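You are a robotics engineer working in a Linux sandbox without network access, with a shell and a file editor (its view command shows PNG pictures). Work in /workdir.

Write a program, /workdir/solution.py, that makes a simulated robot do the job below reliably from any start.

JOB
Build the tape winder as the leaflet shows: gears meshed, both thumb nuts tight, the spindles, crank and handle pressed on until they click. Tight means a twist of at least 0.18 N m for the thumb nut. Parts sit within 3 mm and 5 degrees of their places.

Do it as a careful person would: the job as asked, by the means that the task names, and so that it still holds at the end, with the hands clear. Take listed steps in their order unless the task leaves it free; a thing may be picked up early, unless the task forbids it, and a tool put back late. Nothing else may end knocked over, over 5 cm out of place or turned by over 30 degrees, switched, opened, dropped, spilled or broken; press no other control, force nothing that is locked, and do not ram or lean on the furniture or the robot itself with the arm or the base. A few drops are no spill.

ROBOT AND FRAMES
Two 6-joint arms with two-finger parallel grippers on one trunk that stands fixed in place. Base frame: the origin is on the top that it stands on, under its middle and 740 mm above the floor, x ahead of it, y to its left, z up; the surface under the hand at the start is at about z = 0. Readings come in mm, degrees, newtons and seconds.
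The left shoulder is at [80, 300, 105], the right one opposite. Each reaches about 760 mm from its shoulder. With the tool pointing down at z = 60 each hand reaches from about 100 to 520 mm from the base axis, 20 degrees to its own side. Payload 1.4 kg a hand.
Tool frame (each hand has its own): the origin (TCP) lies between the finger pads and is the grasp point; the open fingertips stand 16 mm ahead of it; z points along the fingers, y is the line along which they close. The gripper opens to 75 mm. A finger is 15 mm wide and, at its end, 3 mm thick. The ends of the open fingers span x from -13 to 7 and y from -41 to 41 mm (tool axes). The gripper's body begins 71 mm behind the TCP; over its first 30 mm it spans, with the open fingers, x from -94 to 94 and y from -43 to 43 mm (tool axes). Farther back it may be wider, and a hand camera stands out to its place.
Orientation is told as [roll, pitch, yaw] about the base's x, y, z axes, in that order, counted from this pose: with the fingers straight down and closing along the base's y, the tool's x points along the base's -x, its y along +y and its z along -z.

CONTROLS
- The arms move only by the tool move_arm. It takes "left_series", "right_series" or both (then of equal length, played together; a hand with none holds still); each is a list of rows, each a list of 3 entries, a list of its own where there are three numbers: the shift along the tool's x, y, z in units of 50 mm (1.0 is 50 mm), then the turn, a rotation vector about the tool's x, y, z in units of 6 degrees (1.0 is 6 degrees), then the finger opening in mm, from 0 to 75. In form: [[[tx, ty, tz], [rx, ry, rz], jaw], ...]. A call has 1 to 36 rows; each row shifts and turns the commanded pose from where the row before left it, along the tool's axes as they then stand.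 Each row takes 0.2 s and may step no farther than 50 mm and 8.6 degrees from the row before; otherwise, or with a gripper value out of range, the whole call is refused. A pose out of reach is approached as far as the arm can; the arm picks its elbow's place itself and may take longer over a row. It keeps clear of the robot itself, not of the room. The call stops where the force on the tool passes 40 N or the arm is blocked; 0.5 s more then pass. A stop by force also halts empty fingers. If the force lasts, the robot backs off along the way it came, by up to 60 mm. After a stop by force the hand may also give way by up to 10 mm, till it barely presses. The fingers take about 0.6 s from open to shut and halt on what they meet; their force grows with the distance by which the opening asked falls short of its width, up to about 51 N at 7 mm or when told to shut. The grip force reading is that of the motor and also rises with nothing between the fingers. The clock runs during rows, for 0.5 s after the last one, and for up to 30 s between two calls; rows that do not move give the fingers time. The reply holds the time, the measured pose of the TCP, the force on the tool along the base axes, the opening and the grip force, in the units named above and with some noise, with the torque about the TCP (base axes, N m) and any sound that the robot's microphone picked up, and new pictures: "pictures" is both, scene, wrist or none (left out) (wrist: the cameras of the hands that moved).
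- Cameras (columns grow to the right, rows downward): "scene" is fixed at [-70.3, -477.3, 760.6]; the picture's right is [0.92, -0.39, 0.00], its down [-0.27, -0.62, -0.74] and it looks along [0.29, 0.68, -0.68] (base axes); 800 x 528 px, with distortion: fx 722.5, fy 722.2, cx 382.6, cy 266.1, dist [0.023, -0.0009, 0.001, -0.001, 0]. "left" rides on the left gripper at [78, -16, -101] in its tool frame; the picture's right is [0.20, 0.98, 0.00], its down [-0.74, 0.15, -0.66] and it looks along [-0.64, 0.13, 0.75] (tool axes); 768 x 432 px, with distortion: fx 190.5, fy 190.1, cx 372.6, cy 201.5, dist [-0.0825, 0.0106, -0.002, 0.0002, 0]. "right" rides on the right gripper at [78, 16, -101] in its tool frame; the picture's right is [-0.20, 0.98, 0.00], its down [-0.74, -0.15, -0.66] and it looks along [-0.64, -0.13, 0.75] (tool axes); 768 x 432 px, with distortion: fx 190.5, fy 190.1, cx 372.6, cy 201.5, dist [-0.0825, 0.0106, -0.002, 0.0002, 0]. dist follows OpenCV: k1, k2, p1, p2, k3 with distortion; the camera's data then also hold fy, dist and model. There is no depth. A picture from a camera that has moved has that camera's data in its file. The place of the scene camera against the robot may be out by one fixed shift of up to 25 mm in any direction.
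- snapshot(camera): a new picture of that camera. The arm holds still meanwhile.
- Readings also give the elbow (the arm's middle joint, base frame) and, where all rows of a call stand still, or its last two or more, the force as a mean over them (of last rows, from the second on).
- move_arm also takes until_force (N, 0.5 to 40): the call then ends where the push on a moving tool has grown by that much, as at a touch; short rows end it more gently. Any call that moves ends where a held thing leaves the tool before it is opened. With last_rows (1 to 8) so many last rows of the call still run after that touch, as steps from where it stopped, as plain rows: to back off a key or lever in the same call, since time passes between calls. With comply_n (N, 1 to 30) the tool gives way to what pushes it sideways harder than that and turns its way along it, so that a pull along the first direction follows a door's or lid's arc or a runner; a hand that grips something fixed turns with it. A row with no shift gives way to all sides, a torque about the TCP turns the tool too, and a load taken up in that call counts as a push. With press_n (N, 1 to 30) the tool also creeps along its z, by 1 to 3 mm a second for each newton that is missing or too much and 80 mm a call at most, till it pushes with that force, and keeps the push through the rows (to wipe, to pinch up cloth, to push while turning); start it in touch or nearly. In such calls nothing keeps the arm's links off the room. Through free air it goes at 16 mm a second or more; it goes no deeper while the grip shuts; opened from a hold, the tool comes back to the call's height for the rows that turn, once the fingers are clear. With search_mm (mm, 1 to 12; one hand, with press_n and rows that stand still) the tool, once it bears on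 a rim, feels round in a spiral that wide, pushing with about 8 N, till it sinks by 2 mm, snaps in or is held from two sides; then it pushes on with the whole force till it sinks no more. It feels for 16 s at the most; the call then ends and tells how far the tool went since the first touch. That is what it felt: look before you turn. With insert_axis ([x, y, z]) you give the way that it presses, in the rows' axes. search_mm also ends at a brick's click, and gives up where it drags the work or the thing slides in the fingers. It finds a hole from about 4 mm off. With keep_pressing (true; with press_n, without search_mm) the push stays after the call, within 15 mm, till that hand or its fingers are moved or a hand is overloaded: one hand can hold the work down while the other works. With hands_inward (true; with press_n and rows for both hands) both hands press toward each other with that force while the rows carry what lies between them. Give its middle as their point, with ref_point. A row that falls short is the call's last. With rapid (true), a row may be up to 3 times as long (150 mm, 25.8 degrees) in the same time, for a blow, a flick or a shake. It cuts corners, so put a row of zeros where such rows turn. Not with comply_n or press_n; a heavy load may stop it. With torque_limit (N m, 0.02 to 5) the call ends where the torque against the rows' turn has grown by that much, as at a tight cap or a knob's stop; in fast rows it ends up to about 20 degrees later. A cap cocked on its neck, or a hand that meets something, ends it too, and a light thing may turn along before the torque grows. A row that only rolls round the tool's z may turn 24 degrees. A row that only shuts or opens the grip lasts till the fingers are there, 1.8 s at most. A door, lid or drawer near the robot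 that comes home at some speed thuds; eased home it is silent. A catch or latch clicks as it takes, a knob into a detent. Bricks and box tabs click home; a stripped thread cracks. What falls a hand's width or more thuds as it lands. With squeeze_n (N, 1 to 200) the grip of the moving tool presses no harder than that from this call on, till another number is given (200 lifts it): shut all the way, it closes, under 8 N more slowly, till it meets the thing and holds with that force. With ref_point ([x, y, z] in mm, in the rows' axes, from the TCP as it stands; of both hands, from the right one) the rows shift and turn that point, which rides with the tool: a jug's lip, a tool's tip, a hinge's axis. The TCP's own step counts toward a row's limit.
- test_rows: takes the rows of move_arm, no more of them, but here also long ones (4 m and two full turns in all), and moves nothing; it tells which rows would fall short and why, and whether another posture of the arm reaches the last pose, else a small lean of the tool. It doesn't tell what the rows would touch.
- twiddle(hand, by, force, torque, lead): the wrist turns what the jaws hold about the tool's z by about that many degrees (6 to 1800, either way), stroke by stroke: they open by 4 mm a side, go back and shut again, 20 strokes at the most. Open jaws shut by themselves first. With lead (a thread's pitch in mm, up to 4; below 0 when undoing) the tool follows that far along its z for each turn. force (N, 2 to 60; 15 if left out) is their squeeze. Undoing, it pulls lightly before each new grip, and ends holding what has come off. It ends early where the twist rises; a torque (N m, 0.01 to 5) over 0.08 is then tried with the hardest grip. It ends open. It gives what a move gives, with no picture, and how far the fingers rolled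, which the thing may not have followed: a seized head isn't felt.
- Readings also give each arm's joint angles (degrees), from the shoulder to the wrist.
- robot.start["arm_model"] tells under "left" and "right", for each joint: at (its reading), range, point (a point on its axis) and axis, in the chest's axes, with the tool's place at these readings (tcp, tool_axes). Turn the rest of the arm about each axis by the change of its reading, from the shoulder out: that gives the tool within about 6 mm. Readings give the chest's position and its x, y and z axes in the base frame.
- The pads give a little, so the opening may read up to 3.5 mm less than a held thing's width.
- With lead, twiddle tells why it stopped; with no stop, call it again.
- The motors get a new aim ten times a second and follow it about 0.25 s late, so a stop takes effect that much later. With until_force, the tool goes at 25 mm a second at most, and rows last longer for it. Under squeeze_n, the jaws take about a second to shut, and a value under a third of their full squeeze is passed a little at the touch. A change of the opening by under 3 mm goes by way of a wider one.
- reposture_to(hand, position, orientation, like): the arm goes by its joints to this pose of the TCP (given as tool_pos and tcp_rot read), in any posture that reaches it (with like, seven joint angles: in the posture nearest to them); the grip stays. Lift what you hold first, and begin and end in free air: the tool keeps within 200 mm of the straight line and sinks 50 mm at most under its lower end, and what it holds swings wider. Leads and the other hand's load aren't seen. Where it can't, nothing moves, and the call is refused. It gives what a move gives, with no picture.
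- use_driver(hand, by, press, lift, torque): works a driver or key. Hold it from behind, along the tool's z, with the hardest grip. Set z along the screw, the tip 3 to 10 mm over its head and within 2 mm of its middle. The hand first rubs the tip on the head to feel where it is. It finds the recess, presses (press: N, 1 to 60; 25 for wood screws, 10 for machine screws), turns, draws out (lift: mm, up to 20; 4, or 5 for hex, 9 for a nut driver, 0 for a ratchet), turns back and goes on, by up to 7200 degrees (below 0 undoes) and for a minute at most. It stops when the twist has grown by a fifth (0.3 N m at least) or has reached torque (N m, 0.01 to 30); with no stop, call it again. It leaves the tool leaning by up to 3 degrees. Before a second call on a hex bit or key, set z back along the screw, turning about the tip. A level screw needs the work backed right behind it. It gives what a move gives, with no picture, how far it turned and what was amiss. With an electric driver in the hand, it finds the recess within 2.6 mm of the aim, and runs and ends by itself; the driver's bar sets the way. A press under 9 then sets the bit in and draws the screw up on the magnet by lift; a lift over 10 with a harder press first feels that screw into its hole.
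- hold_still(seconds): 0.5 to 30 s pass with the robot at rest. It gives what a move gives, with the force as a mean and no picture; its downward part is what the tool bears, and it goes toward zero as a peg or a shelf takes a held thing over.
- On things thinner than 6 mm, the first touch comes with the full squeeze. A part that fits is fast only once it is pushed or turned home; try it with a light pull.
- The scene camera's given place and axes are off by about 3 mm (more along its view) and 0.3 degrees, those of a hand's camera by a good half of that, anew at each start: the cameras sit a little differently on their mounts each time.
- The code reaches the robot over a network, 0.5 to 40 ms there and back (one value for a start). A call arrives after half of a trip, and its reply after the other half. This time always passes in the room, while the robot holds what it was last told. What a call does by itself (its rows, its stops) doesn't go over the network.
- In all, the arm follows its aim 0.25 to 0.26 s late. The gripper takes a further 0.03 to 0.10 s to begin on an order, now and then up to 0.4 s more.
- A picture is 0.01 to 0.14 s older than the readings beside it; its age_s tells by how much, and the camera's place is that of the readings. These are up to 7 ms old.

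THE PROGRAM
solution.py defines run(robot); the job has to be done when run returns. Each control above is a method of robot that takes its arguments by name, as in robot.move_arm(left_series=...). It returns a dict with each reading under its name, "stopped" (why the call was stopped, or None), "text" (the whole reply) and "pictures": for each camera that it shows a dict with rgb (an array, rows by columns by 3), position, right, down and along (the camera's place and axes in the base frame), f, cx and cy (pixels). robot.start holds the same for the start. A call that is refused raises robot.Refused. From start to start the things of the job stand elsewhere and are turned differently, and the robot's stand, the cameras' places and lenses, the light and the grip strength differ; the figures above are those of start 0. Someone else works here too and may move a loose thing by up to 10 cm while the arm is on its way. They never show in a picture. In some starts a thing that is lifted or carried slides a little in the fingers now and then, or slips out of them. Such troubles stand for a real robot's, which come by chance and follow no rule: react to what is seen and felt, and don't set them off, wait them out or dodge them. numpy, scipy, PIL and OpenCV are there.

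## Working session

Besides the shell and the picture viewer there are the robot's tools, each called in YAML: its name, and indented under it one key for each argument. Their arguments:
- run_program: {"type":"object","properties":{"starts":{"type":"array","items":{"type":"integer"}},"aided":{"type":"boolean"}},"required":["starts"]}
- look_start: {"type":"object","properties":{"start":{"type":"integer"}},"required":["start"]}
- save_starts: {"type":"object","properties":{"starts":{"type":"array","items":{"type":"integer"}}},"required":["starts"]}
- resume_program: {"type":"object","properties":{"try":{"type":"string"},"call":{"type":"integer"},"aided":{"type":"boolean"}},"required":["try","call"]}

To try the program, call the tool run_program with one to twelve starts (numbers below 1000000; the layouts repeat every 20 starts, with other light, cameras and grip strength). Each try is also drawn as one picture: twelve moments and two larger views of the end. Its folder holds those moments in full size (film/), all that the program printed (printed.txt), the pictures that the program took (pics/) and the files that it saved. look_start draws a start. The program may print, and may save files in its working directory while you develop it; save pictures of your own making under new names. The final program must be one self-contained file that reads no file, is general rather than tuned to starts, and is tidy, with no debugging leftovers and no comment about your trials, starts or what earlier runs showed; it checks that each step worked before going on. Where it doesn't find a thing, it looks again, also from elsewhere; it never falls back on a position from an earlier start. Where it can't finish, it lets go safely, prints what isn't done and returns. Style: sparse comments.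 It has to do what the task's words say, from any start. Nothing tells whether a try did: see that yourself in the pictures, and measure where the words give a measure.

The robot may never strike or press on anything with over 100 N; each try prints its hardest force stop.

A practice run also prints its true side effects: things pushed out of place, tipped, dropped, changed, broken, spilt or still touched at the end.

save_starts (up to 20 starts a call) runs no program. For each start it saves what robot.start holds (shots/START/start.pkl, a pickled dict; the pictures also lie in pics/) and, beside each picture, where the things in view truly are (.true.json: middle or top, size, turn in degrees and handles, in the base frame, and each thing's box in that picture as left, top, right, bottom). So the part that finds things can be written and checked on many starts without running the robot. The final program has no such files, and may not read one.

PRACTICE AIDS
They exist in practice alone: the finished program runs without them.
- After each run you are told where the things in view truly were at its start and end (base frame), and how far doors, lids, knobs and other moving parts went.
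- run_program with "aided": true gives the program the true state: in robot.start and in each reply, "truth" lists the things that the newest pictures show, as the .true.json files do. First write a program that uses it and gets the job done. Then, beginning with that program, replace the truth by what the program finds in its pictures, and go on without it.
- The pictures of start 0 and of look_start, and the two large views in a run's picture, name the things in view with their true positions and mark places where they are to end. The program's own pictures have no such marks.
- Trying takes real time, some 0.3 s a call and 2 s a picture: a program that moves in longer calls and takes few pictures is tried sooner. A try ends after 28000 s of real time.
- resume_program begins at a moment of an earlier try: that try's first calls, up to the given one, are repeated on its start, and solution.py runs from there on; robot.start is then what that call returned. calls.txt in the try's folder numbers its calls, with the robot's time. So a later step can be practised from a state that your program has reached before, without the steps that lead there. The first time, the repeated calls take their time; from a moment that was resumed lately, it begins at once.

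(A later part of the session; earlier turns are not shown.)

```bash
cd /workdir && sed -n 1,440p solution.py
```

```text
"""Builds the tape winder with the left arm, guided by its wrist camera.

A Kalman filter fits edge models of the parts to every picture and, along with their poses, learns
how the arm truly stands against its readings. Lengths are in mm.
"""
import cv2
import numpy as np
from scipy.spatial.transform import Rotation

DEG = np.pi / 180
DOWN = np.diag([-1., 1., -1.])
UP = np.array([0., 0., 1.])
norm = np.linalg.norm


class Trouble(Exception):
    pass


def spin(v):
    return cv2.Rodrigues(np.asarray(v, float))[0]


def pose(p=(0, 0, 0), R=np.eye(3)):
    T = np.eye(4)
    T[:3, :3], T[:3, 3] = R, p
    return T


def upright(p, yaw=0.):
    return pose(p, spin(UP * yaw))


def tool_pose(p, yaw=0., lean=0.):
    return pose(p, spin(UP * yaw) @ spin([0, -lean, 0]) @ DOWN)


def at(T, points):
    return np.asarray(points, float) @ T[:3, :3].T + T[:3, 3]


def inv(T):
    return pose(-T[:3, :3].T @ T[:3, 3], T[:3, :3].T)


def nudged(T, step):
    return pose(T[:3, 3] + step[:3], spin(step[3:]) @ T[:3, :3])


def raised(T, height):
    return pose(T[:3, 3] + UP * height, T[:3, :3])


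def between(A, B):
    return np.r_[B[:3, 3] - A[:3, 3], Rotation.from_matrix(B[:3, :3] @ A[:3, :3].T).as_rotvec()]


def line(start, goal, pace=30., turn=6.):
    step = between(start, goal)
    count = int(max(norm(step[:3]) / pace, norm(step[3:]) / (turn * DEG))) + 1
    return [nudged(start, step * (i + 1) / count) for i in range(count)]


def heading(T):
    return np.arctan2(-T[0, 1], T[1, 1])


def wrap(angle, period=2 * np.pi):
    return (angle + period / 2) % period - period / 2


def frame(position, axes):
    u, _, vt = np.linalg.svd(np.array(axes, float).T)
    return pose(position, u @ vt)


def lever(point):
    """Carries a twist about the origin over to the point."""
    M = np.eye(6)
    M[:3, 3:] = np.cross(np.eye(3), point).T
    return M


def spread(shift, turn):
    return np.r_[np.broadcast_to(shift, 3), np.broadcast_to(turn, 3) * DEG].astype(float)


# ---------------------------------------------------------------- the kit

ANY, WOOD, GREY, RED, ORANGE, YELLOW, GREEN, TEAL, BLUE, PURPLE, OTHER = range(-1, 10)
COARSE, FINE, TEETH, SOFT = 1, 2, 4, 8  # a soft edge shows only against something else
BLUNT = COARSE | FINE | SOFT


class Solid:
    """An upright cylinder, slim cone, gear or (with two sizes) box."""

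    def __init__(self, colour, size, z0, z1, x=0., y=0., flare=0., teeth=0, edges=COARSE | FINE):
        self.colour, self.size, self.z0, self.z1, self.x, self.y = colour, size, z0, z1, x, y
        self.flare, self.teeth, self.edges, self.round = flare, teeth, edges, np.isscalar(size)

    def radius(self, z):
        return self.size + self.flare * (z - self.z0)

    def rim(self, z):
        """Points round the solid, with their tangents."""
        if self.round:
            count = max(12, int(self.size * 2.4))
            a = np.arange(count) * 2 * np.pi / count
            return np.c_[np.cos(a), np.sin(a)] * self.radius(z) + [self.x, self.y], np.c_[-np.sin(a), np.cos(a)]
        corners = np.array([(1, 1), (-1, 1), (-1, -1), (1, -1)]) * self.size + [self.x, self.y]
        points, tangents = [], []
        for a, b in zip(corners, np.roll(corners, -1, 0)):
            count = max(1, int(norm(b - a) / 3.5))
            points += [a + (b - a) * (i + .5) / count for i in range(count)]
            tangents += [(b - a) / norm(b - a)] * count
        return np.array(points), np.array(tangents)

    def outline(self, eye):
        """Rows of point, tangent and use for every edge that may show from the eye."""
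        flat, rows = self.z1 - self.z0 < .2, []
        for z in [self.z1] if flat else [self.z0, self.z1]:
            p, t = self.rim(z)
            ones = np.ones(len(p))
            rows.append(np.c_[p, ones * z, t, ones * 0, ones * self.edges])
        if self.round and not flat:
            dx, dy = eye[0] - self.x, eye[1] - self.y
            side = np.arccos(np.clip(self.radius(eye[2]) / (np.hypot(dx, dy) + 1e-6), -1, 1))
            count = int(np.clip((self.z1 - self.z0) / 2.5, 1, 12))
            levels = self.z0 + (self.z1 - self.z0) * (np.arange(count) + .5) / count
            for a in np.arctan2(dy, dx) + np.array([-side, side]):
                rows.append([(self.x + r * np.cos(a), self.y + r * np.sin(a), z, 0, 0, 1, self.edges)
                             for z, r in zip(levels, self.radius(levels))])
        for side in (-1, 1) if self.teeth else ():
            r = self.teeth
            a = np.arange(r) * 2 * np.pi / r + side * 1.24 / r
            rows.append(np.c_[r * np.cos(a), r * np.sin(a), 0 * a + self.z1,
                              np.cos(a - side * .35), np.sin(a - side * .35), 0 * a, 0 * a + TEETH])
        return np.vstack(rows)

    def hit(self, eye, rays):
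        """Distance along each ray to the solid (inf where it misses), and whether it meets a flat end."""
        z = np.sort((np.array([[self.z0], [self.z1]]) - eye[2]) / rays[:, 2], 0)
        o, d = eye[:2] - [self.x, self.y], rays[:, :2]
        if self.round:
            r, growth = self.radius(eye[2]), self.flare * rays[:, 2]
            a, b = (d * d).sum(1) - growth ** 2, d @ o - r * growth
            root = b * b - a * (o @ o - r * r)
            half = np.sqrt(np.maximum(root, 0))
            near, far = (-b - half) / a, np.where(root > 0, (half - b) / a, -1)
        else:
            lo, hi = (-np.array(self.size) - o) / d, (np.array(self.size) - o) / d
            near, far = np.minimum(lo, hi).max(1), np.maximum(lo, hi).min(1)
        enter = np.maximum(near, z[0])
        return np.where((enter < np.minimum(far, z[1])) & (enter > 0), enter, np.inf), z[0] > near


def spot(radius, z, x=0., y=0., colour=ANY):
    return Solid(colour, radius, z - .1, z + .01 + .1 / radius, x, y)


def gear(colour, teeth, z0, z1):
    return Solid(colour, teeth + .8, z0, z1, teeth=teeth, edges=COARSE)


class Kind:
    """A sort of part: its solids, the height it is laid out at, and where the fingertips hold it."""

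    def __init__(self, name, colour, solids, rest=9., width=0., tips=0., turns=False):
        self.name, self.colour, self.solids, self.rest = name, colour, solids, rest
        self.width, self.tips, self.turns = width, tips, turns
        self.teeth = solids[0].teeth
        self.points = np.vstack([np.c_[p, np.full(len(p), z)] for s in solids
                                 for z in np.linspace(s.z0, s.z1, 2 + int((s.z1 - s.z0) / 5)) for p in [s.rim(z)[0]]])
        self.height = max(s.z1 for s in solids)
        self.middle = (self.points.min(0) + self.points.max(0)) / 2
        self.radius = norm(self.points - self.middle, axis=1).max() + 1


STUDS = [(30.2, -21.25), (-6.7, -42.5), (-43.6, -63.75)]
RODS = [(30.3, -68.), (30.3, 68.)]
PLATE, ROD_TOP, CRANK_ARM, PEG = 16., 74.2, 33.9, 21.2

BASE = Kind("base", GREY, [Solid(GREY, (72.45, 102.3), 7.9, PLATE, edges=BLUNT),
                           Solid(GREY, (74.7, 104.8), 4.1, 7.9, edges=BLUNT)]
            + [Solid(GREY, r, PLATE, z, *p, flare) for p in STUDS for r, z, flare in ((5.8, 16.6, 0), (4, 23, -.16))]
            + [Solid(GREY, 3.88, PLATE, ROD_TOP, *p) for p in RODS], rest=0., turns=True)
BEARING = Kind("bearing", RED, [Solid(ANY, 10.8, 0, 7), spot(9.2, 7, colour=RED), spot(6.1, 7)],
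               rest=15., width=22, tips=0.)
SPINDLE_GEAR = Kind("spindle gear", YELLOW, [gear(YELLOW, 16, 12, 20.4), Solid(YELLOW, 13.5, 0, 12),
                                             Solid(YELLOW, 5.95, 20.4, 40.7), Solid(YELLOW, 2.9, 40.7, 46)],
                    width=12, tips=23.)
CRANK_GEAR = Kind("crank gear", ORANGE, [gear(ORANGE, 26, 0, 10.4), Solid(ORANGE, 10, 10.4, 28.5),
                                         Solid(ORANGE, 4.95, 28.5, 38)], width=20, tips=13.)
DOUBLE_GEAR = Kind("double gear", TEAL, [gear(TEAL, 26, 12, 20.1), Solid(TEAL, 16.8, 0, 12, edges=COARSE),
                                         Solid(TEAL, 9.8, 20.1, 28)], width=20, tips=21.3)
PILLAR = Kind("pillar", GREY, [Solid(GREY, 8, 0, 34), spot(4.2, 34)], width=16, tips=16.)
DECK = Kind("deck", PURPLE, [Solid(PURPLE, (27, 84), 0, 8.1), Solid(PURPLE, 3, 8.1, 13, 0, PEG),
                             spot(7.1, 8.1, 0, -21.3)]
            + [Solid(PURPLE, (27, 2.55), 8.1, 16, 0, y) for y in (-45.1, 45.1)]
            + [spot(4.55, 8.1, 0, y) for y in (-68.1, 68.1)], rest=18., width=54, tips=-5., turns=True)
WASHER = Kind("washer", GREY, [Solid(GREY, 11.95, 0, 2), spot(4.2, 2)], rest=18., width=24, tips=-5.)
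NUT = Kind("thumb nut", GREEN, [Solid(GREEN, 12.8, 3.8, 14), Solid(GREEN, 8, 0, 3.8, edges=0), spot(4.2, 14)],
           width=26, tips=3.5)
IDLER, DRIVE = (Kind(name, colour, [Solid(colour, 8, 0, 8.2), Solid(colour, 4.05, 8.2, 18.2, edges=BLUNT),
                                    Solid(colour, 2.6, 18.2, 20.8, edges=BLUNT)], width=16, tips=2.5)
                for name, colour in (("idler spindle", BLUE), ("drive spindle", RED)))
CRANK = Kind("crank", GREEN, [Solid(GREEN, 11, 0, 12.6), spot(5.25, 12.6), Solid(GREEN, (7, 20.4), 0, 8.2, 0, -20.4),
                              Solid(GREEN, 3.5, 8.2, 19.3, 0, -CRANK_ARM)], width=22, tips=2., turns=True)
HANDLE = Kind("handle", ORANGE, [Solid(ORANGE, 8.1, 0, 22.7, flare=.07), Solid(ORANGE, 7.3, 22.7, 25.4)],
              width=19, tips=8.)
KIT = [BASE, DECK, SPINDLE_GEAR, CRANK_GEAR, DOUBLE_GEAR, CRANK, *[BEARING] * 3, *[NUT] * 2, *[WASHER] * 2,
       *[PILLAR] * 2, IDLER, DRIVE, HANDLE]

# One finger in tool axes, y counted from its pad: the line that shows against the table, and its bulk.
FINGER_LINE = np.array([
    (7, 17.5, -35), (7, 7, -10), (7, 3, 15.5), (7, 0, 16), (-5.5, 0, 16), (-17, 0, 2), (-25, 0, -10)])
FINGER_BULK = np.array([
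    [(7, 0, 16), (7, 3, 16), (-5.5, 0, 16), (-17, 0, 2), (7, 7, -10), (7, 0, -10), (-25, 0, -10)],
    [(7, 7, -10), (7, 0, -10), (-25, 0, -10), (7, 26, -55), (7, 26, -65), (7, 0, -65), (-45, 0, -45)]])
TIP = 16.


# ---------------------------------------------------------------- pictures

# Colour, its range of hue, and its least saturation and brightness: in ordinary light, then in a glare.
SHADES = [(RED, 320, 375, .3, 30), (ORANGE, 15, 24, .45, 30), (ORANGE, 8, 29, .56, 30), (YELLOW, 29, 62, .58, 30),
          (GREEN, 80, 155, .3, 30), (TEAL, 155, 203, .25, 30), (BLUE, 205, 240, .5, 30), (PURPLE, 250, 312, .3, 30),
          (ORANGE, 15, 27, .38, 135), (YELLOW, 42, 62, .48, 135), (GREEN, 100, 150, .2, 135),
          (TEAL, 155, 190, .18, 135), (PURPLE, 255, 310, .13, 135)]


def colour_map(rgb):
    """Labels each pixel with a colour of the kit, taking the wood in view as the white balance."""
    x = rgb[:260:3, ::3].reshape(-1, 3) + 1.
    warm, cool = np.log(x[:, 0] / x[:, 1]), np.log(x[:, 2] / x[:, 1])
    woody = (x[:, 1] > 60) & (x[:, 0] < 254) & (warm > 0) & (warm < .45) & (cool < -.15) & (cool > -.8)
    usual = np.array([205., 172., 118.])
    gain = usual / np.median(x[woody], 0) if woody.sum() > 200 else 1.
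    balanced = (cv2.GaussianBlur(rgb.astype("f4"), (0, 0), .7) * gain).astype("f4")
    h, s, v = cv2.split(cv2.cvtColor(balanced, cv2.COLOR_RGB2HSV))
    labels = np.full(h.shape, OTHER, "u1")
    labels[(h > 24) & (h < 52)] = WOOD
    labels[(s < .31) | ((h > 170) & (h < 260) & (s < .42))] = GREY
    for colour, lo, hi, saturation, brightness in SHADES:
        labels[((h - lo) % 360 < hi - lo) & (s > saturation) & (v > brightness)] = colour
    cross = cv2.getStructuringElement(cv2.MORPH_CROSS, (3, 3))
    for colour, fringe in ((RED, ORANGE), (GREEN, OTHER), (TEAL, GREY), (BLUE, GREY), (PURPLE, OTHER)):
        labels[(cv2.dilate((labels == colour).astype("u1"), cross) > 0) & np.isin(labels, (fringe, OTHER))] = colour
    return labels


def alike(labels, colour):
    """Orange looks red in the shade."""
    return np.where(labels == ORANGE, RED, labels) == np.where(colour == ORANGE, RED, colour)


def sample(image, uv, mode=cv2.INTER_LINEAR):
    uv = uv.astype("f4")
    if uv.ndim == 2:
        return cv2.remap(image, uv[:, None, 0], uv[:, None, 1], mode)[:, 0]
    return cv2.remap(image, uv[..., 0], uv[..., 1], mode)


class View:
    """A wrist picture; `T` is the camera's present best pose."""

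    def __init__(self, picture, q, width, mount):
        self.rgb, self.q, self.width = picture["rgb"], q, width
        self.K = np.array([[picture["f"], 0, picture["cx"]], [0, picture["fy"], picture["cy"]], [0, 0, 1]])
        self.dist = np.array(picture["dist"], float)
        self.light = cv2.GaussianBlur(self.rgb.astype("f4") ** 2 / 255, (0, 0), .6)
        self.labels = colour_map(self.rgb)
        self.T = mount
        free = np.zeros(self.labels.shape, "u1")
        free[1:262, 1:-1] = 1
        for side in (-1, 1):
            for piece in FINGER_BULK:
                corners = self.project((piece + [0, width / 2, 0]) * [1, side, 1])
                cv2.fillConvexPoly(free, cv2.convexHull(np.round(corners).astype("i4")), 0)
        self.free = cv2.distanceTransform(free, cv2.DIST_L2, 3)

    @property
    def eye(self):
        return self.T[:3, 3]

    def project(self, points):
        Q = (points - self.eye) @ self.T[:3, :3]
        x, y = (Q[:, :2] / np.maximum(Q[:, 2:], 1e-3)).T
        r = np.minimum(x * x + y * y, 9)
        k1, k2, p1, p2, k3 = self.dist
        g = 1 + r * (k1 + r * (k2 + r * k3))
        uv = np.c_[x * g + 2 * p1 * x * y + p2 * (r + 2 * x * x), y * g + p1 * (r + 2 * y * y) + 2 * p2 * x * y]
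        return np.clip(uv * self.K.diagonal()[:2] + self.K[:2, 2], -5000, 5000)

    def rays(self, uv):
        xy = cv2.undistortPointsIter(np.asarray(uv, float).reshape(-1, 1, 2), self.K, self.dist, None, None, (1, 14, 0))
        d = np.c_[xy[:, 0], np.ones(len(xy))] @ self.T[:3, :3].T
        return d / norm(d, axis=1)[:, None]

    def on_level(self, uv, z):
        d = self.rays(uv)
        return self.eye + d * ((z - self.eye[2]) / np.minimum(d[:, 2:], -.05))

    def cast(self, uv, placed):
        """What each pixel should show: a code for body, solid and face (-1 for none), its distance and its colour."""
        rays = self.rays(uv)
        code, depth, colour = np.full(len(rays), -1), np.full(len(rays), 1e4), np.full(len(rays), WOOD)
        for body, T in placed.items():
            to = at(T, body.kind.middle) - self.eye
            near = np.flatnonzero(to @ to - (rays @ to) ** 2 < body.kind.radius ** 2)
            if not len(near):
                continue
            eye, local = at(inv(T), self.eye), rays[near] @ T[:3, :3] + 1e-12
            for i, solid in enumerate(body.kind.solids):
                distance, end = solid.hit(eye, local)
                first = distance < depth[near]
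                k = near[first]
                code[k], depth[k], colour[k] = body.index * 64 + i * 2 + end[first], distance[first], solid.colour
        return code, depth, colour

    def across(self, points, tangents):
        """Pixels of edge points, their normals in the picture, and which of them can be measured at all."""
        uv = self.project(points)
        t = self.project(points + tangents * .05) - uv
        length = norm(t, axis=1)
        Q = (points - self.eye) @ self.T[:3, :3]
        usable = (Q[:, 2] > 20) & (norm(Q[:, :2], axis=1) < 1.9 * Q[:, 2]) & (length > .01)
        return uv, t[:, ::-1] * [-1, 1] / (length[:, None] + 1e-12), usable

    def colour_step(self, uv, normal, colour, reach, masked=True):
        """Offset along each normal to where the colour ends."""
        s = np.arange(-reach - 3, reach + 3.01)
        line = uv[:, None] + s[:, None] * normal[:, None]
        inside = np.where(alike(sample(self.labels, line, cv2.INTER_NEAREST), colour[:, None]), 1., -1.)
        if masked:
            inside *= sample(self.free, line) > 1
        total = np.cumsum(np.c_[np.zeros(len(uv)), inside], 1)
        score, s = (2 * total[:, 3:-3] - total[:, :-6] - total[:, 6:]) / 6, s[2:-3] + .5
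        best = (score - .3 * np.abs(s) / reach).argmax(1)
        return s[best], (score[np.arange(len(uv)), best] > .6) * 1.

    def light_step(self, uv, normal, reach, masked=True):
        """Offset along each normal to the nearest clear edge, and a weight for it."""
        s = np.arange(-reach - 1, reach + 1.01, .25)
        line = uv[:, None] + s[:, None] * normal[:, None]
        along = normal[:, None, ::-1] * [-.6, .6]
        profile = sum(sample(self.light, line + k * along) for k in (-1, 0, 1)) / 3
        slope = norm(profile[:, 4:] - profile[:, :-4], axis=2) / np.sqrt((profile.mean((1, 2)) + 4) / 64)[:, None]
        s = s[3:-3]
        a, b, c = slope[:, :-2], slope[:, 1:-1], slope[:, 2:]
        peaks = np.where((b >= a) & (b > c), b, 0)
        if masked:
            peaks *= sample(self.free, line[:, 3:-3]) > 2.5
        best = np.arange(len(uv)), (peaks * np.exp(-.5 * (s / (reach + .5)) ** 2)).argmax(1)
        a, b, c, strength = a[best], b[best], c[best], peaks[best]
        offset = s[best[1]] + .25 * np.clip(.5 * (a - c) / np.minimum(a - 2 * b + c, -1e-6), -.5, .5)
        return offset, np.minimum(strength / 15, 1) * (strength > 3)

    def edges(self, body, placed, use, reach):
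        """The body's clean visible edges: points in its own frame, where the picture has them, normals, weights."""
        T = placed[body]
        parts = [s.outline(at(inv(T), self.eye)) for s in body.kind.solids]
        rows, solid = np.vstack(parts), np.repeat(np.arange(len(parts)), [len(p) for p in parts])
        points, uses = at(T, rows[:, :3]), rows[:, 6].astype(int)
        uv, normal, keep = self.across(points, rows[:, 3:6] @ T[:3, :3].T)
        keep &= (uses & use > 0) & (sample(self.free, uv) > 3.5)
        if use != COARSE and body.kind is not BASE:
            keep &= (points[:, 2] > 10.5) | (rows[:, 2] > .1)
        if not keep.any():
            return None
        rows, solid, points, uses, uv, normal = (a[keep] for a in (rows, solid, points, uses, uv, normal))
        probes = uv[:, None] + np.array([-1.6, -.25, .25, 1.6])[:, None] * normal[:, None]
        code, depth, colour = (a.reshape(-1, 4) for a in self.cast(probes.reshape(-1, 2), placed))
        gap = depth[:, 1:3] - norm(points - self.eye, axis=1)[:, None]
        own = (code[:, 1:3] // 2 == (body.index * 32 + solid)[:, None]).any(1)
        keep = own & (gap.max(1) > -1.2) & (gap.min(1) > -6) & (code[:, 0] == code[:, 1]) & (code[:, 2] == code[:, 3])
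        keep &= (code[:, 1] != code[:, 2]) | (uses == TEETH)
        keep &= (uses < SOFT) | (code[:, 0] // 64 != code[:, 3] // 64)
        left, right = np.maximum(colour[:, 0], WOOD), np.maximum(colour[:, 3], WOOD)
        if use == COARSE:
            keep &= ~alike(left, right)
            normal = normal * np.where(left > right, 1, -1)[:, None]
        if not keep.any():
            return None
        uv, normal = uv[keep], normal[keep]
        if use == COARSE:
            offset, weight = self.colour_step(uv, normal, np.maximum(left, right)[keep], reach)
        else:
            offset, weight = self.light_step(uv, normal, reach)
        return rows[keep, :3], uv + offset[:, None] * normal, normal, weight

    def finger_edges(self, tool, use, reach):
        """The same for the wide open fingers, where they show against wood."""
        found = []
        for side in (-1, 1):
            line = (FINGER_LINE + [0, 37.5, 0]) * [1, side, 1]
            local, tangents = np.hstack([[a + (b - a) * t, (b - a) / norm(b - a)] for i in (0, 1, 3, 4, 5)
                                         for a, b in [line[i:i + 2]] for t in np.linspace(.2, .8, int(norm(b - a) / 3))]
                                        ).reshape(2, -1, 3)
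            uv, normal, _ = self.across(at(tool, local), tangents @ tool[:3, :3].T)
            normal *= side
            if use == COARSE:
                offset, weight = self.colour_step(uv, normal, np.full(len(uv), GREY), 6, False)
            else:
                offset, weight = self.light_step(uv, normal, reach, False)
            uv = uv + offset[:, None] * normal
            on_wood = sample(self.labels, uv + 3 * normal, cv2.INTER_NEAREST) == WOOD
            found.append((local, uv, normal, weight * on_wood))
        return tuple(np.concatenate(a) for a in zip(*found))

    def window(self, kind, T, margin=0, count=500):
        """A grid of unhidden pixels round where a part would show."""
        uv = self.project(at(T, kind.points))
        lo, hi = np.maximum(uv.min(0) - margin, 0), np.minimum(uv.max(0) + margin, [767, 262])
        if (hi <= lo).any() or (at(T, kind.middle) - self.eye) @ self.T[:3, 2] < 10:
            return np.zeros((0, 2))
        step = max(1., np.sqrt(np.prod(hi - lo) / count))
        grid = np.mgrid[lo[0]:hi[0]:step, lo[1]:hi[1]:step].reshape(2, -1).T
        return grid[sample(self.free, grid) > 2]

    def support(self, body, placed):
        """The share of the body's visible pixels that have its colour, or None if too little of it is in sight."""
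        grid = self.window(body.kind, placed[body])
        if len(grid) < 20:
            return None
        code, _, colour = self.cast(grid, placed)
        own = (code // 64 == body.index) & (colour == body.kind.colour)
        if own.sum() < 20:
            return None
        return np.mean(alike(sample(self.labels, grid[own], cv2.INTER_NEAREST), body.kind.colour))

    def reversed_deck(self, T):
        """Whether the deck's hole shows where this pose has its peg."""
        a, contrasts = np.arange(16) * np.pi / 8, []
        for y in (-PEG, PEG):
            inner, outer = (self.project(at(T, np.c_[r * np.cos(a), y + r * np.sin(a), 0 * a + 8.1]))
                            for r in (4.5, 11))
            if sample(self.free, outer).min() < 1:
                return False
```

```bash
cd /workdir && sed -n 440,930p solution.py
```

```text
                return False
            ratio = (sample(self.rgb, inner) + 12.) / (sample(self.rgb, outer) + 12.)
            contrasts.append(np.median(norm(np.log(ratio), axis=1)))
        return contrasts[1] > max(.55, 2 * contrasts[0])

    def tooth_turn(self, body, placed):
        """The turn that brings a gear's model teeth onto those in the picture, or None if they don't show."""
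        T, teeth = placed[body], body.kind.teeth
        a = np.arange(teeth * 10) * 2 * np.pi / (teeth * 10)
        rim, disc = (at(T, np.c_[r * np.cos(a), r * np.sin(a), 0 * a + body.kind.solids[0].z1])
                     for r in (teeth, teeth - 4.5))
        uv = self.project(rim)
        fine = norm(np.roll(uv, 10, 0) - uv, axis=1) > 4
        clear = fine & (self.cast(uv, placed)[0] == body.index * 64 + 1) & (sample(self.free, uv) > 3)
        if clear.sum() < 50:
            return None
        gap = norm(np.sqrt(sample(self.light, uv)) - np.sqrt(sample(self.light, self.project(disc))), axis=1)
        gap = (gap - sum(np.roll(gap, k) for k in range(-5, 5)) / 10)[clear]
        wave = -(gap * np.exp(1j * teeth * a[clear])).sum()
        return np.angle(wave) / teeth if abs(wave) > .4 * np.abs(gap).sum() else None


# ---------------------------------------------------------------- the arm

class Arm:
    """The left arm as its motors see it. `aim` follows the commanded pose and `read` the measured one."""
    JOINTS = [0, 1, 3, 4, 5, 6]
    LAG = np.array([.2, .7, .45, .35, .2, .25]) * DEG

    def __init__(self, robot):
        self.robot, start = robot, robot.start
        model, chest = start["arm_model"]["left"], np.array(start["chest position"])
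        self.zero = np.radians(model["at"])[self.JOINTS]
        self.limits = np.radians(model["range"])[self.JOINTS].T + np.array([[3], [-3]]) * DEG
        self.pivots = np.array(model["point"])[self.JOINTS] + chest
        self.axes = np.array([a / norm(a) for a in np.array(model["axis"])[self.JOINTS]])
        self.home = frame(model["tcp"] + chest, model["tool_axes"])
        self.sounds = []
        self.take(start)
        self.aim, self.jaw, self.load = self.read, 75., None

    def chain(self, q):
        """Tool pose, and the joints' pivots and axes."""
        T, pivots, axes = np.eye(4), [], []
        for pivot, axis, angle in zip(self.pivots, self.axes, q - self.zero):
            pivots.append(at(T, pivot))
            axes.append(T[:3, :3] @ axis)
            R = spin(axis * angle)
            T = T @ pose(pivot - R @ pivot, R)
        return T @ self.home, np.array(pivots), np.array(axes)

    def fk(self, q):
        return self.chain(q)[0]

    def radial(self, T):
        out = T[:2, 3] - self.pivots[0, :2]
        return np.arctan2(out[1], out[0])

    def ik(self, goal, q=None):
        """Joint angles within their limits; where the pose is out of reach, the tool's turn gives way first."""
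        if q is None:
            q = np.r_[-self.radial(goal), self.q[1:5], wrap(heading(goal) - self.radial(goal))]
        weights = np.array([1, 1, 1, 40, 40, 40])
        for _ in range(60):
            T, pivots, axes = self.chain(q)
            J = np.c_[np.cross(axes, T[:3, 3] - pivots), axes].T * weights[:, None]
            error = between(T, goal) * weights
            free = np.ones(6)
            for _ in range(2):
                A = J * free
                step = np.linalg.solve(A.T @ A + np.eye(6) * 4, A.T @ error)
                free *= ~(((q <= self.limits[0]) & (step < 0)) | ((q >= self.limits[1]) & (step > 0)))
            size = np.abs(step).max()
            q = np.clip(q + step * min(1, .3 / (size + 1e-12)), *self.limits)
            if size < 2e-6:
                break
        return q

    def take(self, reply):
        self.reply, self.width = reply, reply["left_grip_width"]
        self.sounds += [str(reply["heard"])] if "heard" in reply else []
        turn = Rotation.from_euler("xyz", reply["left_tcp_rot"], degrees=True).as_matrix()
        self.read = pose(reply["left_tool_pos"], turn @ DOWN)
        self.q = self.ik(self.read, np.radians(reply["left_joint angles"])[self.JOINTS])
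        return reply

    def play(self, aims, jaw=None, picture=False, **options):
        """Commands the poses, one to a row."""
        self.jaw = self.jaw if jaw is None else float(np.clip(jaw, 0, 75))
        while aims:
            batch, aims, rows = aims[:36], aims[36:], []
            for aim in batch:
                step = between(np.eye(4), inv(self.aim) @ aim)
                rows.append([(step[:3] / 50).tolist(), (step[3:] / (6 * DEG)).tolist(), self.jaw])
                self.aim = aim
            reply = self.take(self.robot.move_arm(
                left_series=rows, pictures="wrist" if picture and not aims else "none", **options))
            if reply["stopped"]:
                self.aim = self.read
                break
        if self.load and abs(self.width + 1 - self.load) > 4.5:
            self.load = None
            raise Trouble("it is not in the fingers")
        return reply

    def wait(self, rows=1, **options):
        return self.play([self.aim] * rows, **options)

    def follow(self, angles, still=1, touching=False, **options):
        """Runs through the joint angles, leading each joint by as much as friction holds it back."""
        aims, last, lead = [self.aim], self.q, 0
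        for q in angles:
            if q is not last:
                lead = self.LAG * np.clip((q - last) / (.1 * DEG), -1, 1)
            aims += line(aims[-1], self.fk(q + lead), 45, 24 if options.get("rapid") else 8)
            last = q
        reply = self.play(aims[1:] + aims[-1:] * still, **options)
        if not (touching or reply["stopped"]):
            self.aim = self.fk(self.q + lead)
        return reply

    def route(self, *goals, pace=30.):
        """Joint angles along straight lines through the goals."""
        angles = [self.q]
        for goal in goals:
            first, last = angles[-1], self.ik(goal)
            start = self.fk(first)
            turn = max(norm(between(start, goal)[3:]), abs(last[5] - first[5] - last[0] + first[0]))
            count = int(max(norm((goal - start)[:3, 3]) / pace, turn / (7 * DEG))) + 1
            for share in np.arange(1, count + 1) / count:
                q = first + (last - first) * share
                angles.append(self.ik(pose((start + (goal - start) * share)[:3, 3], self.fk(q)[:3, :3]), q))
        return angles[1:]

    def glide(self, goal, pace=5., **options):
        """A short straight move that first takes up the slack."""
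        angles = self.route(goal, pace=pace)
        return self.follow([self.q + np.clip(angles[0] - self.q, -.1 * DEG, .1 * DEG)] + angles, **options)

    def settle(self, goal, before=(), **options):
        """Comes down on the goal with each joint always turning the same way, so that a repeat cancels its error."""
        q = self.ik(goal)
        above = self.ik(raised(goal, 10), q)
        way = np.where(np.abs(above - q) > .2 * DEG, np.sign(above - q), [1, 1, 1, 1, -1, 1])
        wide = np.clip(above + way * .9 * DEG, *self.limits + np.array([[-2], [2]]) * DEG)
        return self.follow([*before, wide, wide, above, above, (above + q) / 2, q], still=2, **options)


# ---------------------------------------------------------------- what is where

TOOL, NEAR, FAR = "tool", 70., 510.


class Body:
    """A part. `T` is its pose on its parent: the table (None), the tool or the base."""

    def __init__(self, kind, index):
        self.kind, self.index = kind, index
        self.T, self.parent, self.last, self.rough = None, None, None, False
        self.state = slice(24 + 6 * index, 30 + 6 * index)


class World:
    """The filter. Its first 24 states: joint offsets, the stand's height and tilt, sag, the camera's mount, and a
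    leftover error that fades as the arm moves on. Six more follow for each body, and for the fingers' outline."""
    ARM = np.r_[[2.5 * DEG] * 6, 5, [.8 * DEG] * 2, [.5 * DEG] * 3, spread(2, .25), spread(.6, .18)]

    def __init__(self, arm):
        self.arm = arm
        self.bodies = [Body(kind, i) for i, kind in enumerate(KIT)]
        self.base, self.fingers = self.bodies[0], Body(None, len(KIT))
        self.fingers.T, self.fingers.parent = np.eye(4), TOOL
        self.given_mount = inv(arm.read) @ self.given_camera(arm.robot.start)
        self.x, self.last = np.zeros(24), arm.read
        self.forget()

    def forget(self):
        self.P = np.diag(np.r_[self.ARM, np.zeros(6 * len(KIT)), spread(.3, .2)] ** 2)
        for body in self.known():
            self.set(body, body.T, self.doubt(body))

    @staticmethod
    def doubt(body):
        height = 8 if body.rough and body.kind is not BASE else .4
        return spread((25, 25, height), (.1, .1, 12 if body.kind.turns or body.kind.teeth else 0))

    @staticmethod
    def given_camera(reply):
        picture = reply["pictures"]["left"]
        return frame(picture["position"], [picture[k] for k in ("right", "down", "along")])

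    def body(self, kind):
        return self.bodies[KIT.index(kind)]

    def known(self):
        return [b for b in self.bodies if b.T is not None and (b.parent is not self.base or self.base.T is not None)]

    def lose(self, body, rough=True):
        """Gives up a body's place. A rough one may no longer stand at the height it was laid out at."""
        if body in self.known():
            body.last = self.place_of(body)[:3, 3]
        body.rough |= rough
        self.set(body, None, np.zeros(6))

    def set(self, body, T, sigma, parent=None):
        body.T, body.parent = T, parent
        self.P[body.state] = self.P[:, body.state] = 0
        self.loosen(body, sigma)

    def loosen(self, body, sigma):
        self.P[body.state, body.state] += np.diag(np.square(sigma))

    def tool_at(self, q, x):
        _, pivots, _ = self.arm.chain(q)
        out = norm(pivots[:, :2] - pivots[0, :2], axis=1)
        sag = np.r_[0, x[9:12] * (out[4] - out[1:4]) / 250, 0, 0]
        stand = nudged(pose(pivots[0]), np.r_[0, 0, x[6:9], 0]) @ pose(-pivots[0])
        return nudged(stand @ self.arm.fk(q + x[:6] + sag), x[18:24])

    def tool(self):
        return self.tool_at(self.arm.q, self.x)

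    def reading_for(self, goal):
        """What the arm will read with the tool truly at the goal."""
        read, q = goal, None
        for _ in range(4):
            q = self.arm.ik(read, q)
            read = goal @ inv(self.tool_at(q, self.x)) @ self.arm.fk(q)
        return read

    def angles_for(self, goals):
        """Joint readings that take the tool along a row of poses."""
        angles = [self.arm.ik(self.reading_for(goals[0]))]
        for goal in goals[1:]:
            q = angles[-1]
            for _ in range(2):
                q = self.arm.ik(goal @ inv(self.tool_at(q, self.x)) @ self.arm.fk(q), q)
            angles.append(q)
        return angles

    def place_of(self, body):
        if body.T is None:
            raise Trouble(f"the {body.kind.name} is not where it was")
        if body.parent is None:
            return body.T
        return (self.tool() if body.parent is TOOL else self.place_of(body.parent)) @ body.T

    def view(self):
        """The picture of the last reply."""
        arm = self.arm
        read = self.given_camera(arm.reply) @ inv(self.given_mount)
        view = View(arm.reply["pictures"]["left"], arm.ik(read), arm.width, nudged(self.given_mount, self.x[12:18]))
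        view.read = read
        return view

    def advance(self, view):
        step = between(self.last, view.read)
        keep = .95 * np.exp(-norm(step[:3]) / 120 - norm(step[3:]))
        self.last = view.read
        self.x[18:24] *= keep
        self.P[18:24] *= keep
        self.P[:, 18:24] *= keep
        self.P[18:24, 18:24] += np.diag(self.ARM[18:] ** 2) * (1 - keep ** 2)

    def arrange(self, view, d=None):
        """Poses of all known bodies for a change `d` of the states; it sets the view's camera to match."""
        d = np.zeros(len(self.P)) if d is None else d
        x = self.x + d[:24]
        view.tool = self.tool_at(view.q, x)
        view.T = view.tool @ nudged(self.given_mount, x[12:18])
        placed = {}
        for body in self.known():
            T = nudged(body.T, d[body.state])
            placed[body] = T if body.parent is None else (view.tool if body.parent is TOOL else placed[self.base]) @ T
        return placed

    def twists(self, view, placed):
        """For each body: how the states shift and turn it against the camera, taken about its own origin."""
        size = len(self.P)

        def own(T, parent, states):
            J = np.zeros((6, size))
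            J[:, states] = lever(-T[:3, 3]) @ np.kron(np.eye(2), parent[:3, :3])
            return J

        tool, here = np.zeros((6, size)), self.tool_at(view.q, self.x)
        for i in [*range(12), *range(18, 24)]:
            tool[:, i] = lever(-here[:3, 3]) @ between(here, self.tool_at(view.q, self.x + np.eye(24)[i] * 1e-4)) * 1e4
        camera = tool + own(view.T, view.tool, slice(12, 18))
        result = {}
        for body, T in {**placed, self.fingers: view.tool}.items():
            if body.parent is None:
                J = own(T, np.eye(4), body.state)
            elif body.parent is TOOL:
                J = tool + own(T, view.tool, body.state)
            else:
                J = own(placed[self.base], np.eye(4), self.base.state) + own(T, placed[self.base], body.state)
            result[body] = lever(T[:3, 3]) @ (J - camera)
        return result

    def evidence(self, view, body, T, edges, scale):
        """Information matrix and vector that the edges give on a body's pose, less what model errors could fake."""
        local, uv, normal, weight = edges
        points = at(T, local)
        seen = view.project(points)
        miss = ((uv - seen) * normal).sum(1)
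        g = np.stack([((view.project(points + e * .01) - seen) * normal).sum(1) * 100 for e in np.eye(3)], 1)
        J = np.c_[g, np.cross(points - T[:3, 3], g)]
        w = weight / (scale ** 2 + miss ** 2) * np.exp(-(miss / (5 * scale)) ** 2)
        H, b = J.T @ (J * w[:, None]), J.T @ (w * miss)
        radius = body.kind.radius if body.kind else 40
        ray = points.mean(0) - view.eye
        slack = np.diag(np.r_[[norm(ray) / 550] * 3, [.8 / radius] * 3] ** 2) * scale
        slack[:3, :3] += np.outer(ray, ray) * (norm(ray) / 500 / radius) ** 2 * scale
        shrink = np.linalg.inv(np.eye(6) + H @ slack)
        return shrink @ H, shrink @ b, np.mean((np.abs(miss) < .7) * weight)

    def blur(self, view, J, T):
        """How far off, in pixels, a body may be expected."""
        return np.sqrt(np.trace(J[:3] @ self.P @ J[:3].T)) * view.K[0, 0] / max(norm(T[:3, 3] - view.eye), 100)

    def fit(self, view, bodies, fingers=False):
        """Fits the bodies to the view. Returns the change of the states, its information, and each body's agreement."""
        size = len(self.P)
        d, H = np.zeros(size), np.zeros((size, size))
        placed = self.arrange(view)
        twists = self.twists(view, placed)
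        reach = {b: np.clip(2.5 * self.blur(view, twists[b], placed[b]), 3, 14) for b in bodies}
        widest = max(reach.values(), default=3)
        stages = [(COARSE, 1., 3.), (COARSE, .6, 2.)] if widest > 5 else []
        stages += [(COARSE, .3, 1.5), (FINE, 2., .8), (FINE, 1.2, .45)]
        agreement, toothed = {}, set()
        for use, span, scale in stages:
            if span == 2.:
                for body in bodies:
                    turn = view.tooth_turn(body, placed) if body.kind.teeth else None
                    if turn is not None:
                        body.T = body.T @ upright((0, 0, 0), turn)
                        toothed.add(body)
                placed = self.arrange(view, d)
            edges = {b: view.edges(b, placed, use | TEETH * (b in toothed), max(3, round(reach[b] * span))
                                   if use == COARSE else span * (1.5 if b is self.base else 1)) for b in bodies}
            if fingers:
                outline = view.tool @ nudged(self.fingers.T, d[self.fingers.state])
                edges[self.fingers] = view.finger_edges(outline, use, span)
            for _ in range(3):
                H, b, agreement = np.zeros((size, size)), np.zeros(size), {}
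                poses = {**placed, self.fingers: view.tool @ nudged(self.fingers.T, d[self.fingers.state])}
                for body, found in edges.items():
                    if found is not None and len(found[0]) > 5:
                        own_H, own_b, agreement[body] = self.evidence(view, body, poses[body], found, scale)
                        H += twists[body].T @ own_H @ twists[body]
                        b += twists[body].T @ own_b
                d = self.P @ np.linalg.solve(np.eye(size) + H @ self.P, b + H @ d)
                placed = self.arrange(view, d)
        return d, H, agreement

    def see(self, view, fingers=False):
        """Takes a picture into the filter, leaving out the bodies that it contradicts. Returns each body's support."""
        self.advance(view)
        placed = self.arrange(view)
        bodies = [b for b in placed if len(view.window(b.kind, placed[b])) >= 20]
        for _ in range(2):
            d, H, view.agreement = self.fit(view, bodies, fingers)
            placed = self.arrange(view, d)
            view.supports = {b: view.support(b, placed) for b in placed}
            sound = [b for b in bodies if view.supports[b] is None or view.supports[b] > .45]
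            if len(sound) == len(bodies):
                break
            bodies = sound
        self.x += d[:24]
        for body in self.known() + [self.fingers]:
            body.T = nudged(body.T, d[body.state])
        self.P = np.linalg.solve(np.eye(len(d)) + self.P @ H, self.P)
        self.P = (self.P + self.P.T) / 2
        return view.supports

    def relocate(self, view, body, poses, sigma):
        """Starts the body afresh from the first pose, or another that the view bears out clearly better."""
        merits = []
        for T in poses:
            self.set(body, T, sigma, body.parent)
            d, _, agreement = self.fit(view, [body])
            support = view.support(body, self.arrange(view, d)) or 0
            merits.append((agreement.get(body, 0) * support, nudged(T, d[body.state])))
        merits[0] = 1.3 * merits[0][0] + 2.5 / body.kind.radius, merits[0][1]  # few edges agree by chance
        self.set(body, max(merits, key=lambda m: m[0])[1], sigma, body.parent)
        self.see(view)

    def overlap(self, view, body, T, others, blob):
        """Slides a pose over the table till its outline lies on the blob. Returns their overlap and that pose."""
        level, best = at(T, body.kind.middle)[2], (0, T)
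        centre = view.on_level(blob.mean(0), level)[0]
        for _ in range(3):
            grid = view.window(body.kind, T, 6, 900)
            if len(grid) < 20:
                break
            borne = {b: T @ b.T for b in self.bodies if b.parent is body}
            code, _, colour = view.cast(grid, {**others, body: T, **borne})
            mine = code // 64 == body.index
            own = mine & (colour == body.kind.colour)
            there = sample(view.labels, grid, cv2.INTER_NEAREST) == body.kind.colour
            there &= own | (code < 0) | (~mine & (colour != body.kind.colour))
            if own.sum() < 10:
                break
            area = own.sum() * max(1., norm(grid[1:] - grid[:-1], axis=1).min()) ** 2
            score = (own & there).sum() / (own | there).sum() * min(1, 1.3 * area / len(blob))
            best = max(best, (score, T), key=lambda pair: pair[0])
            T = nudged(T, np.r_[centre - view.on_level(grid[own].mean(0), level)[0], 0, 0, 0])
        return best

    def blobs(self, view, colour, placed):
        """Patches of the colour on the table that no known body accounts for."""
        _, labels, stats, _ = cv2.connectedComponentsWithStats(((view.labels == colour) & (view.free > 2)).astype("u1"))
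        for i in np.flatnonzero(stats[1:, 4] >= 25) + 1:
            x, y, w, h = stats[i, :4]
            blob = np.argwhere(labels[y:y + h, x:x + w] == i)[:, ::-1] + [x, y]
            some = blob[::1 + len(blob) // 200]
            code, _, expected = view.cast(some, placed)
            known = np.mean((code >= 0) & ((expected == colour) | (expected == ANY))) > .3
            if not known and view.rays(blob.mean(0))[0, 2] < -.4 and NEAR < view.on_level(blob.mean(0), 15)[0, 0] < FAR:
                yield blob

    def guesses(self, view, body, blob):
        kind = body.kind
        points = view.on_level(blob[::1 + len(blob) // 200], kind.rest + kind.middle[2] * (kind is not BASE))
        yaws = [0.]
        if kind.turns:
            long = np.linalg.eigh(np.cov(points[:, :2].T))[1][:, 1]
            yaws = np.arctan2(-long[0], long[1]) + np.array([0, 180, -12, 12, 168, 192]) * DEG
        for yaw in yaws:
            T = upright((0, 0, kind.rest), yaw)
            T[:2, 3] = points.mean(0)[:2] - at(T, kind.middle)[:2]
            yield T

    def discover(self, view, wanted):
        """Looks in the view for those of the bodies that have no known place. Returns the ones that it found."""
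        found = []
        for colour in dict.fromkeys(b.kind.colour for b in wanted):
            while True:
                placed = self.arrange(view)
                kinds = {b.kind: b for b in wanted[::-1] if b.T is None and b.kind.colour == colour}
                options = []
                for blob in self.blobs(view, colour, placed) if kinds else ():
                    rivals = {**{k: Body(k, 99) for k in KIT if k.colour == colour}, **kinds}
                    tries = [(*self.overlap(view, body, T, placed, blob), body) for body in rivals.values()
                             if self.may_be(view, body.kind, blob) for T in self.guesses(view, body, blob)]
                    options += sorted(tries, key=lambda t: t[0])[-1:]
                options = sorted((t for t in options if t[0] > .5 and t[2] in wanted), key=lambda t: -t[0])
                before = len(found)
                for _, T, body in options:
                    body = next((b for b in wanted if b.kind is body.kind and b.T is None), None)
                    if body and self.confirm(view, body, T):
                        found.append(body)
                if len(found) == before:
                    break
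        return found

    @staticmethod
    def may_be(view, kind, blob):
        """Whether a blob has about the part's size. A small part must show whole, as a cut blob may be anything."""
        centre = view.on_level(blob.mean(0), kind.rest + kind.middle[2] * (kind is not BASE))[0]
        hull = cv2.convexHull(view.project(kind.points - kind.middle + centre).astype("f4"))
        whole = view.free[blob[:, 1], blob[:, 0]].min() > 3.2
        return (whole or kind in (BASE, DECK)) and .15 < len(blob) / (cv2.contourArea(hull) + 1) < 3

    def confirm(self, view, body, T):
        """Adopts the pose, or its reverse, if the body's edges bear it out."""
        results = []
        body.rough |= body.last is not None and norm(T[:2, 3] - body.last[:2]) > 18
        reverse = upright(2 * body.kind.middle * [1, 1, 0], np.pi)
        for _ in range(3 if body.kind.turns else 1):
            self.set(body, T, self.doubt(body))
            d, _, agreement = self.fit(view, [body])
            placed = self.arrange(view, d)
            if (view.support(body, placed) or 0) > .6 and body in agreement:
                borne = [view.support(b, placed) for b in placed if b.parent is body]
                merit = agreement[body] * np.mean([share for share in borne if share is not None] or 1)
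                camera = view.T
                self.arrange(view)
                flat = view.T @ inv(camera) @ placed[body]
                results.append((merit, upright([*flat[:2, 3], (flat if body.rough else T)[2, 3]], heading(flat))))
            T = max(results, key=lambda r: r[0], default=(0, T))[1] @ reverse
        merit, T = max(results, key=lambda r: r[0], default=(0, None))
        self.set(body, T if merit > .2 else None, self.doubt(body))
        return body.T is not None


# ---------------------------------------------------------------- the job

OVERHEAD = 98.
```

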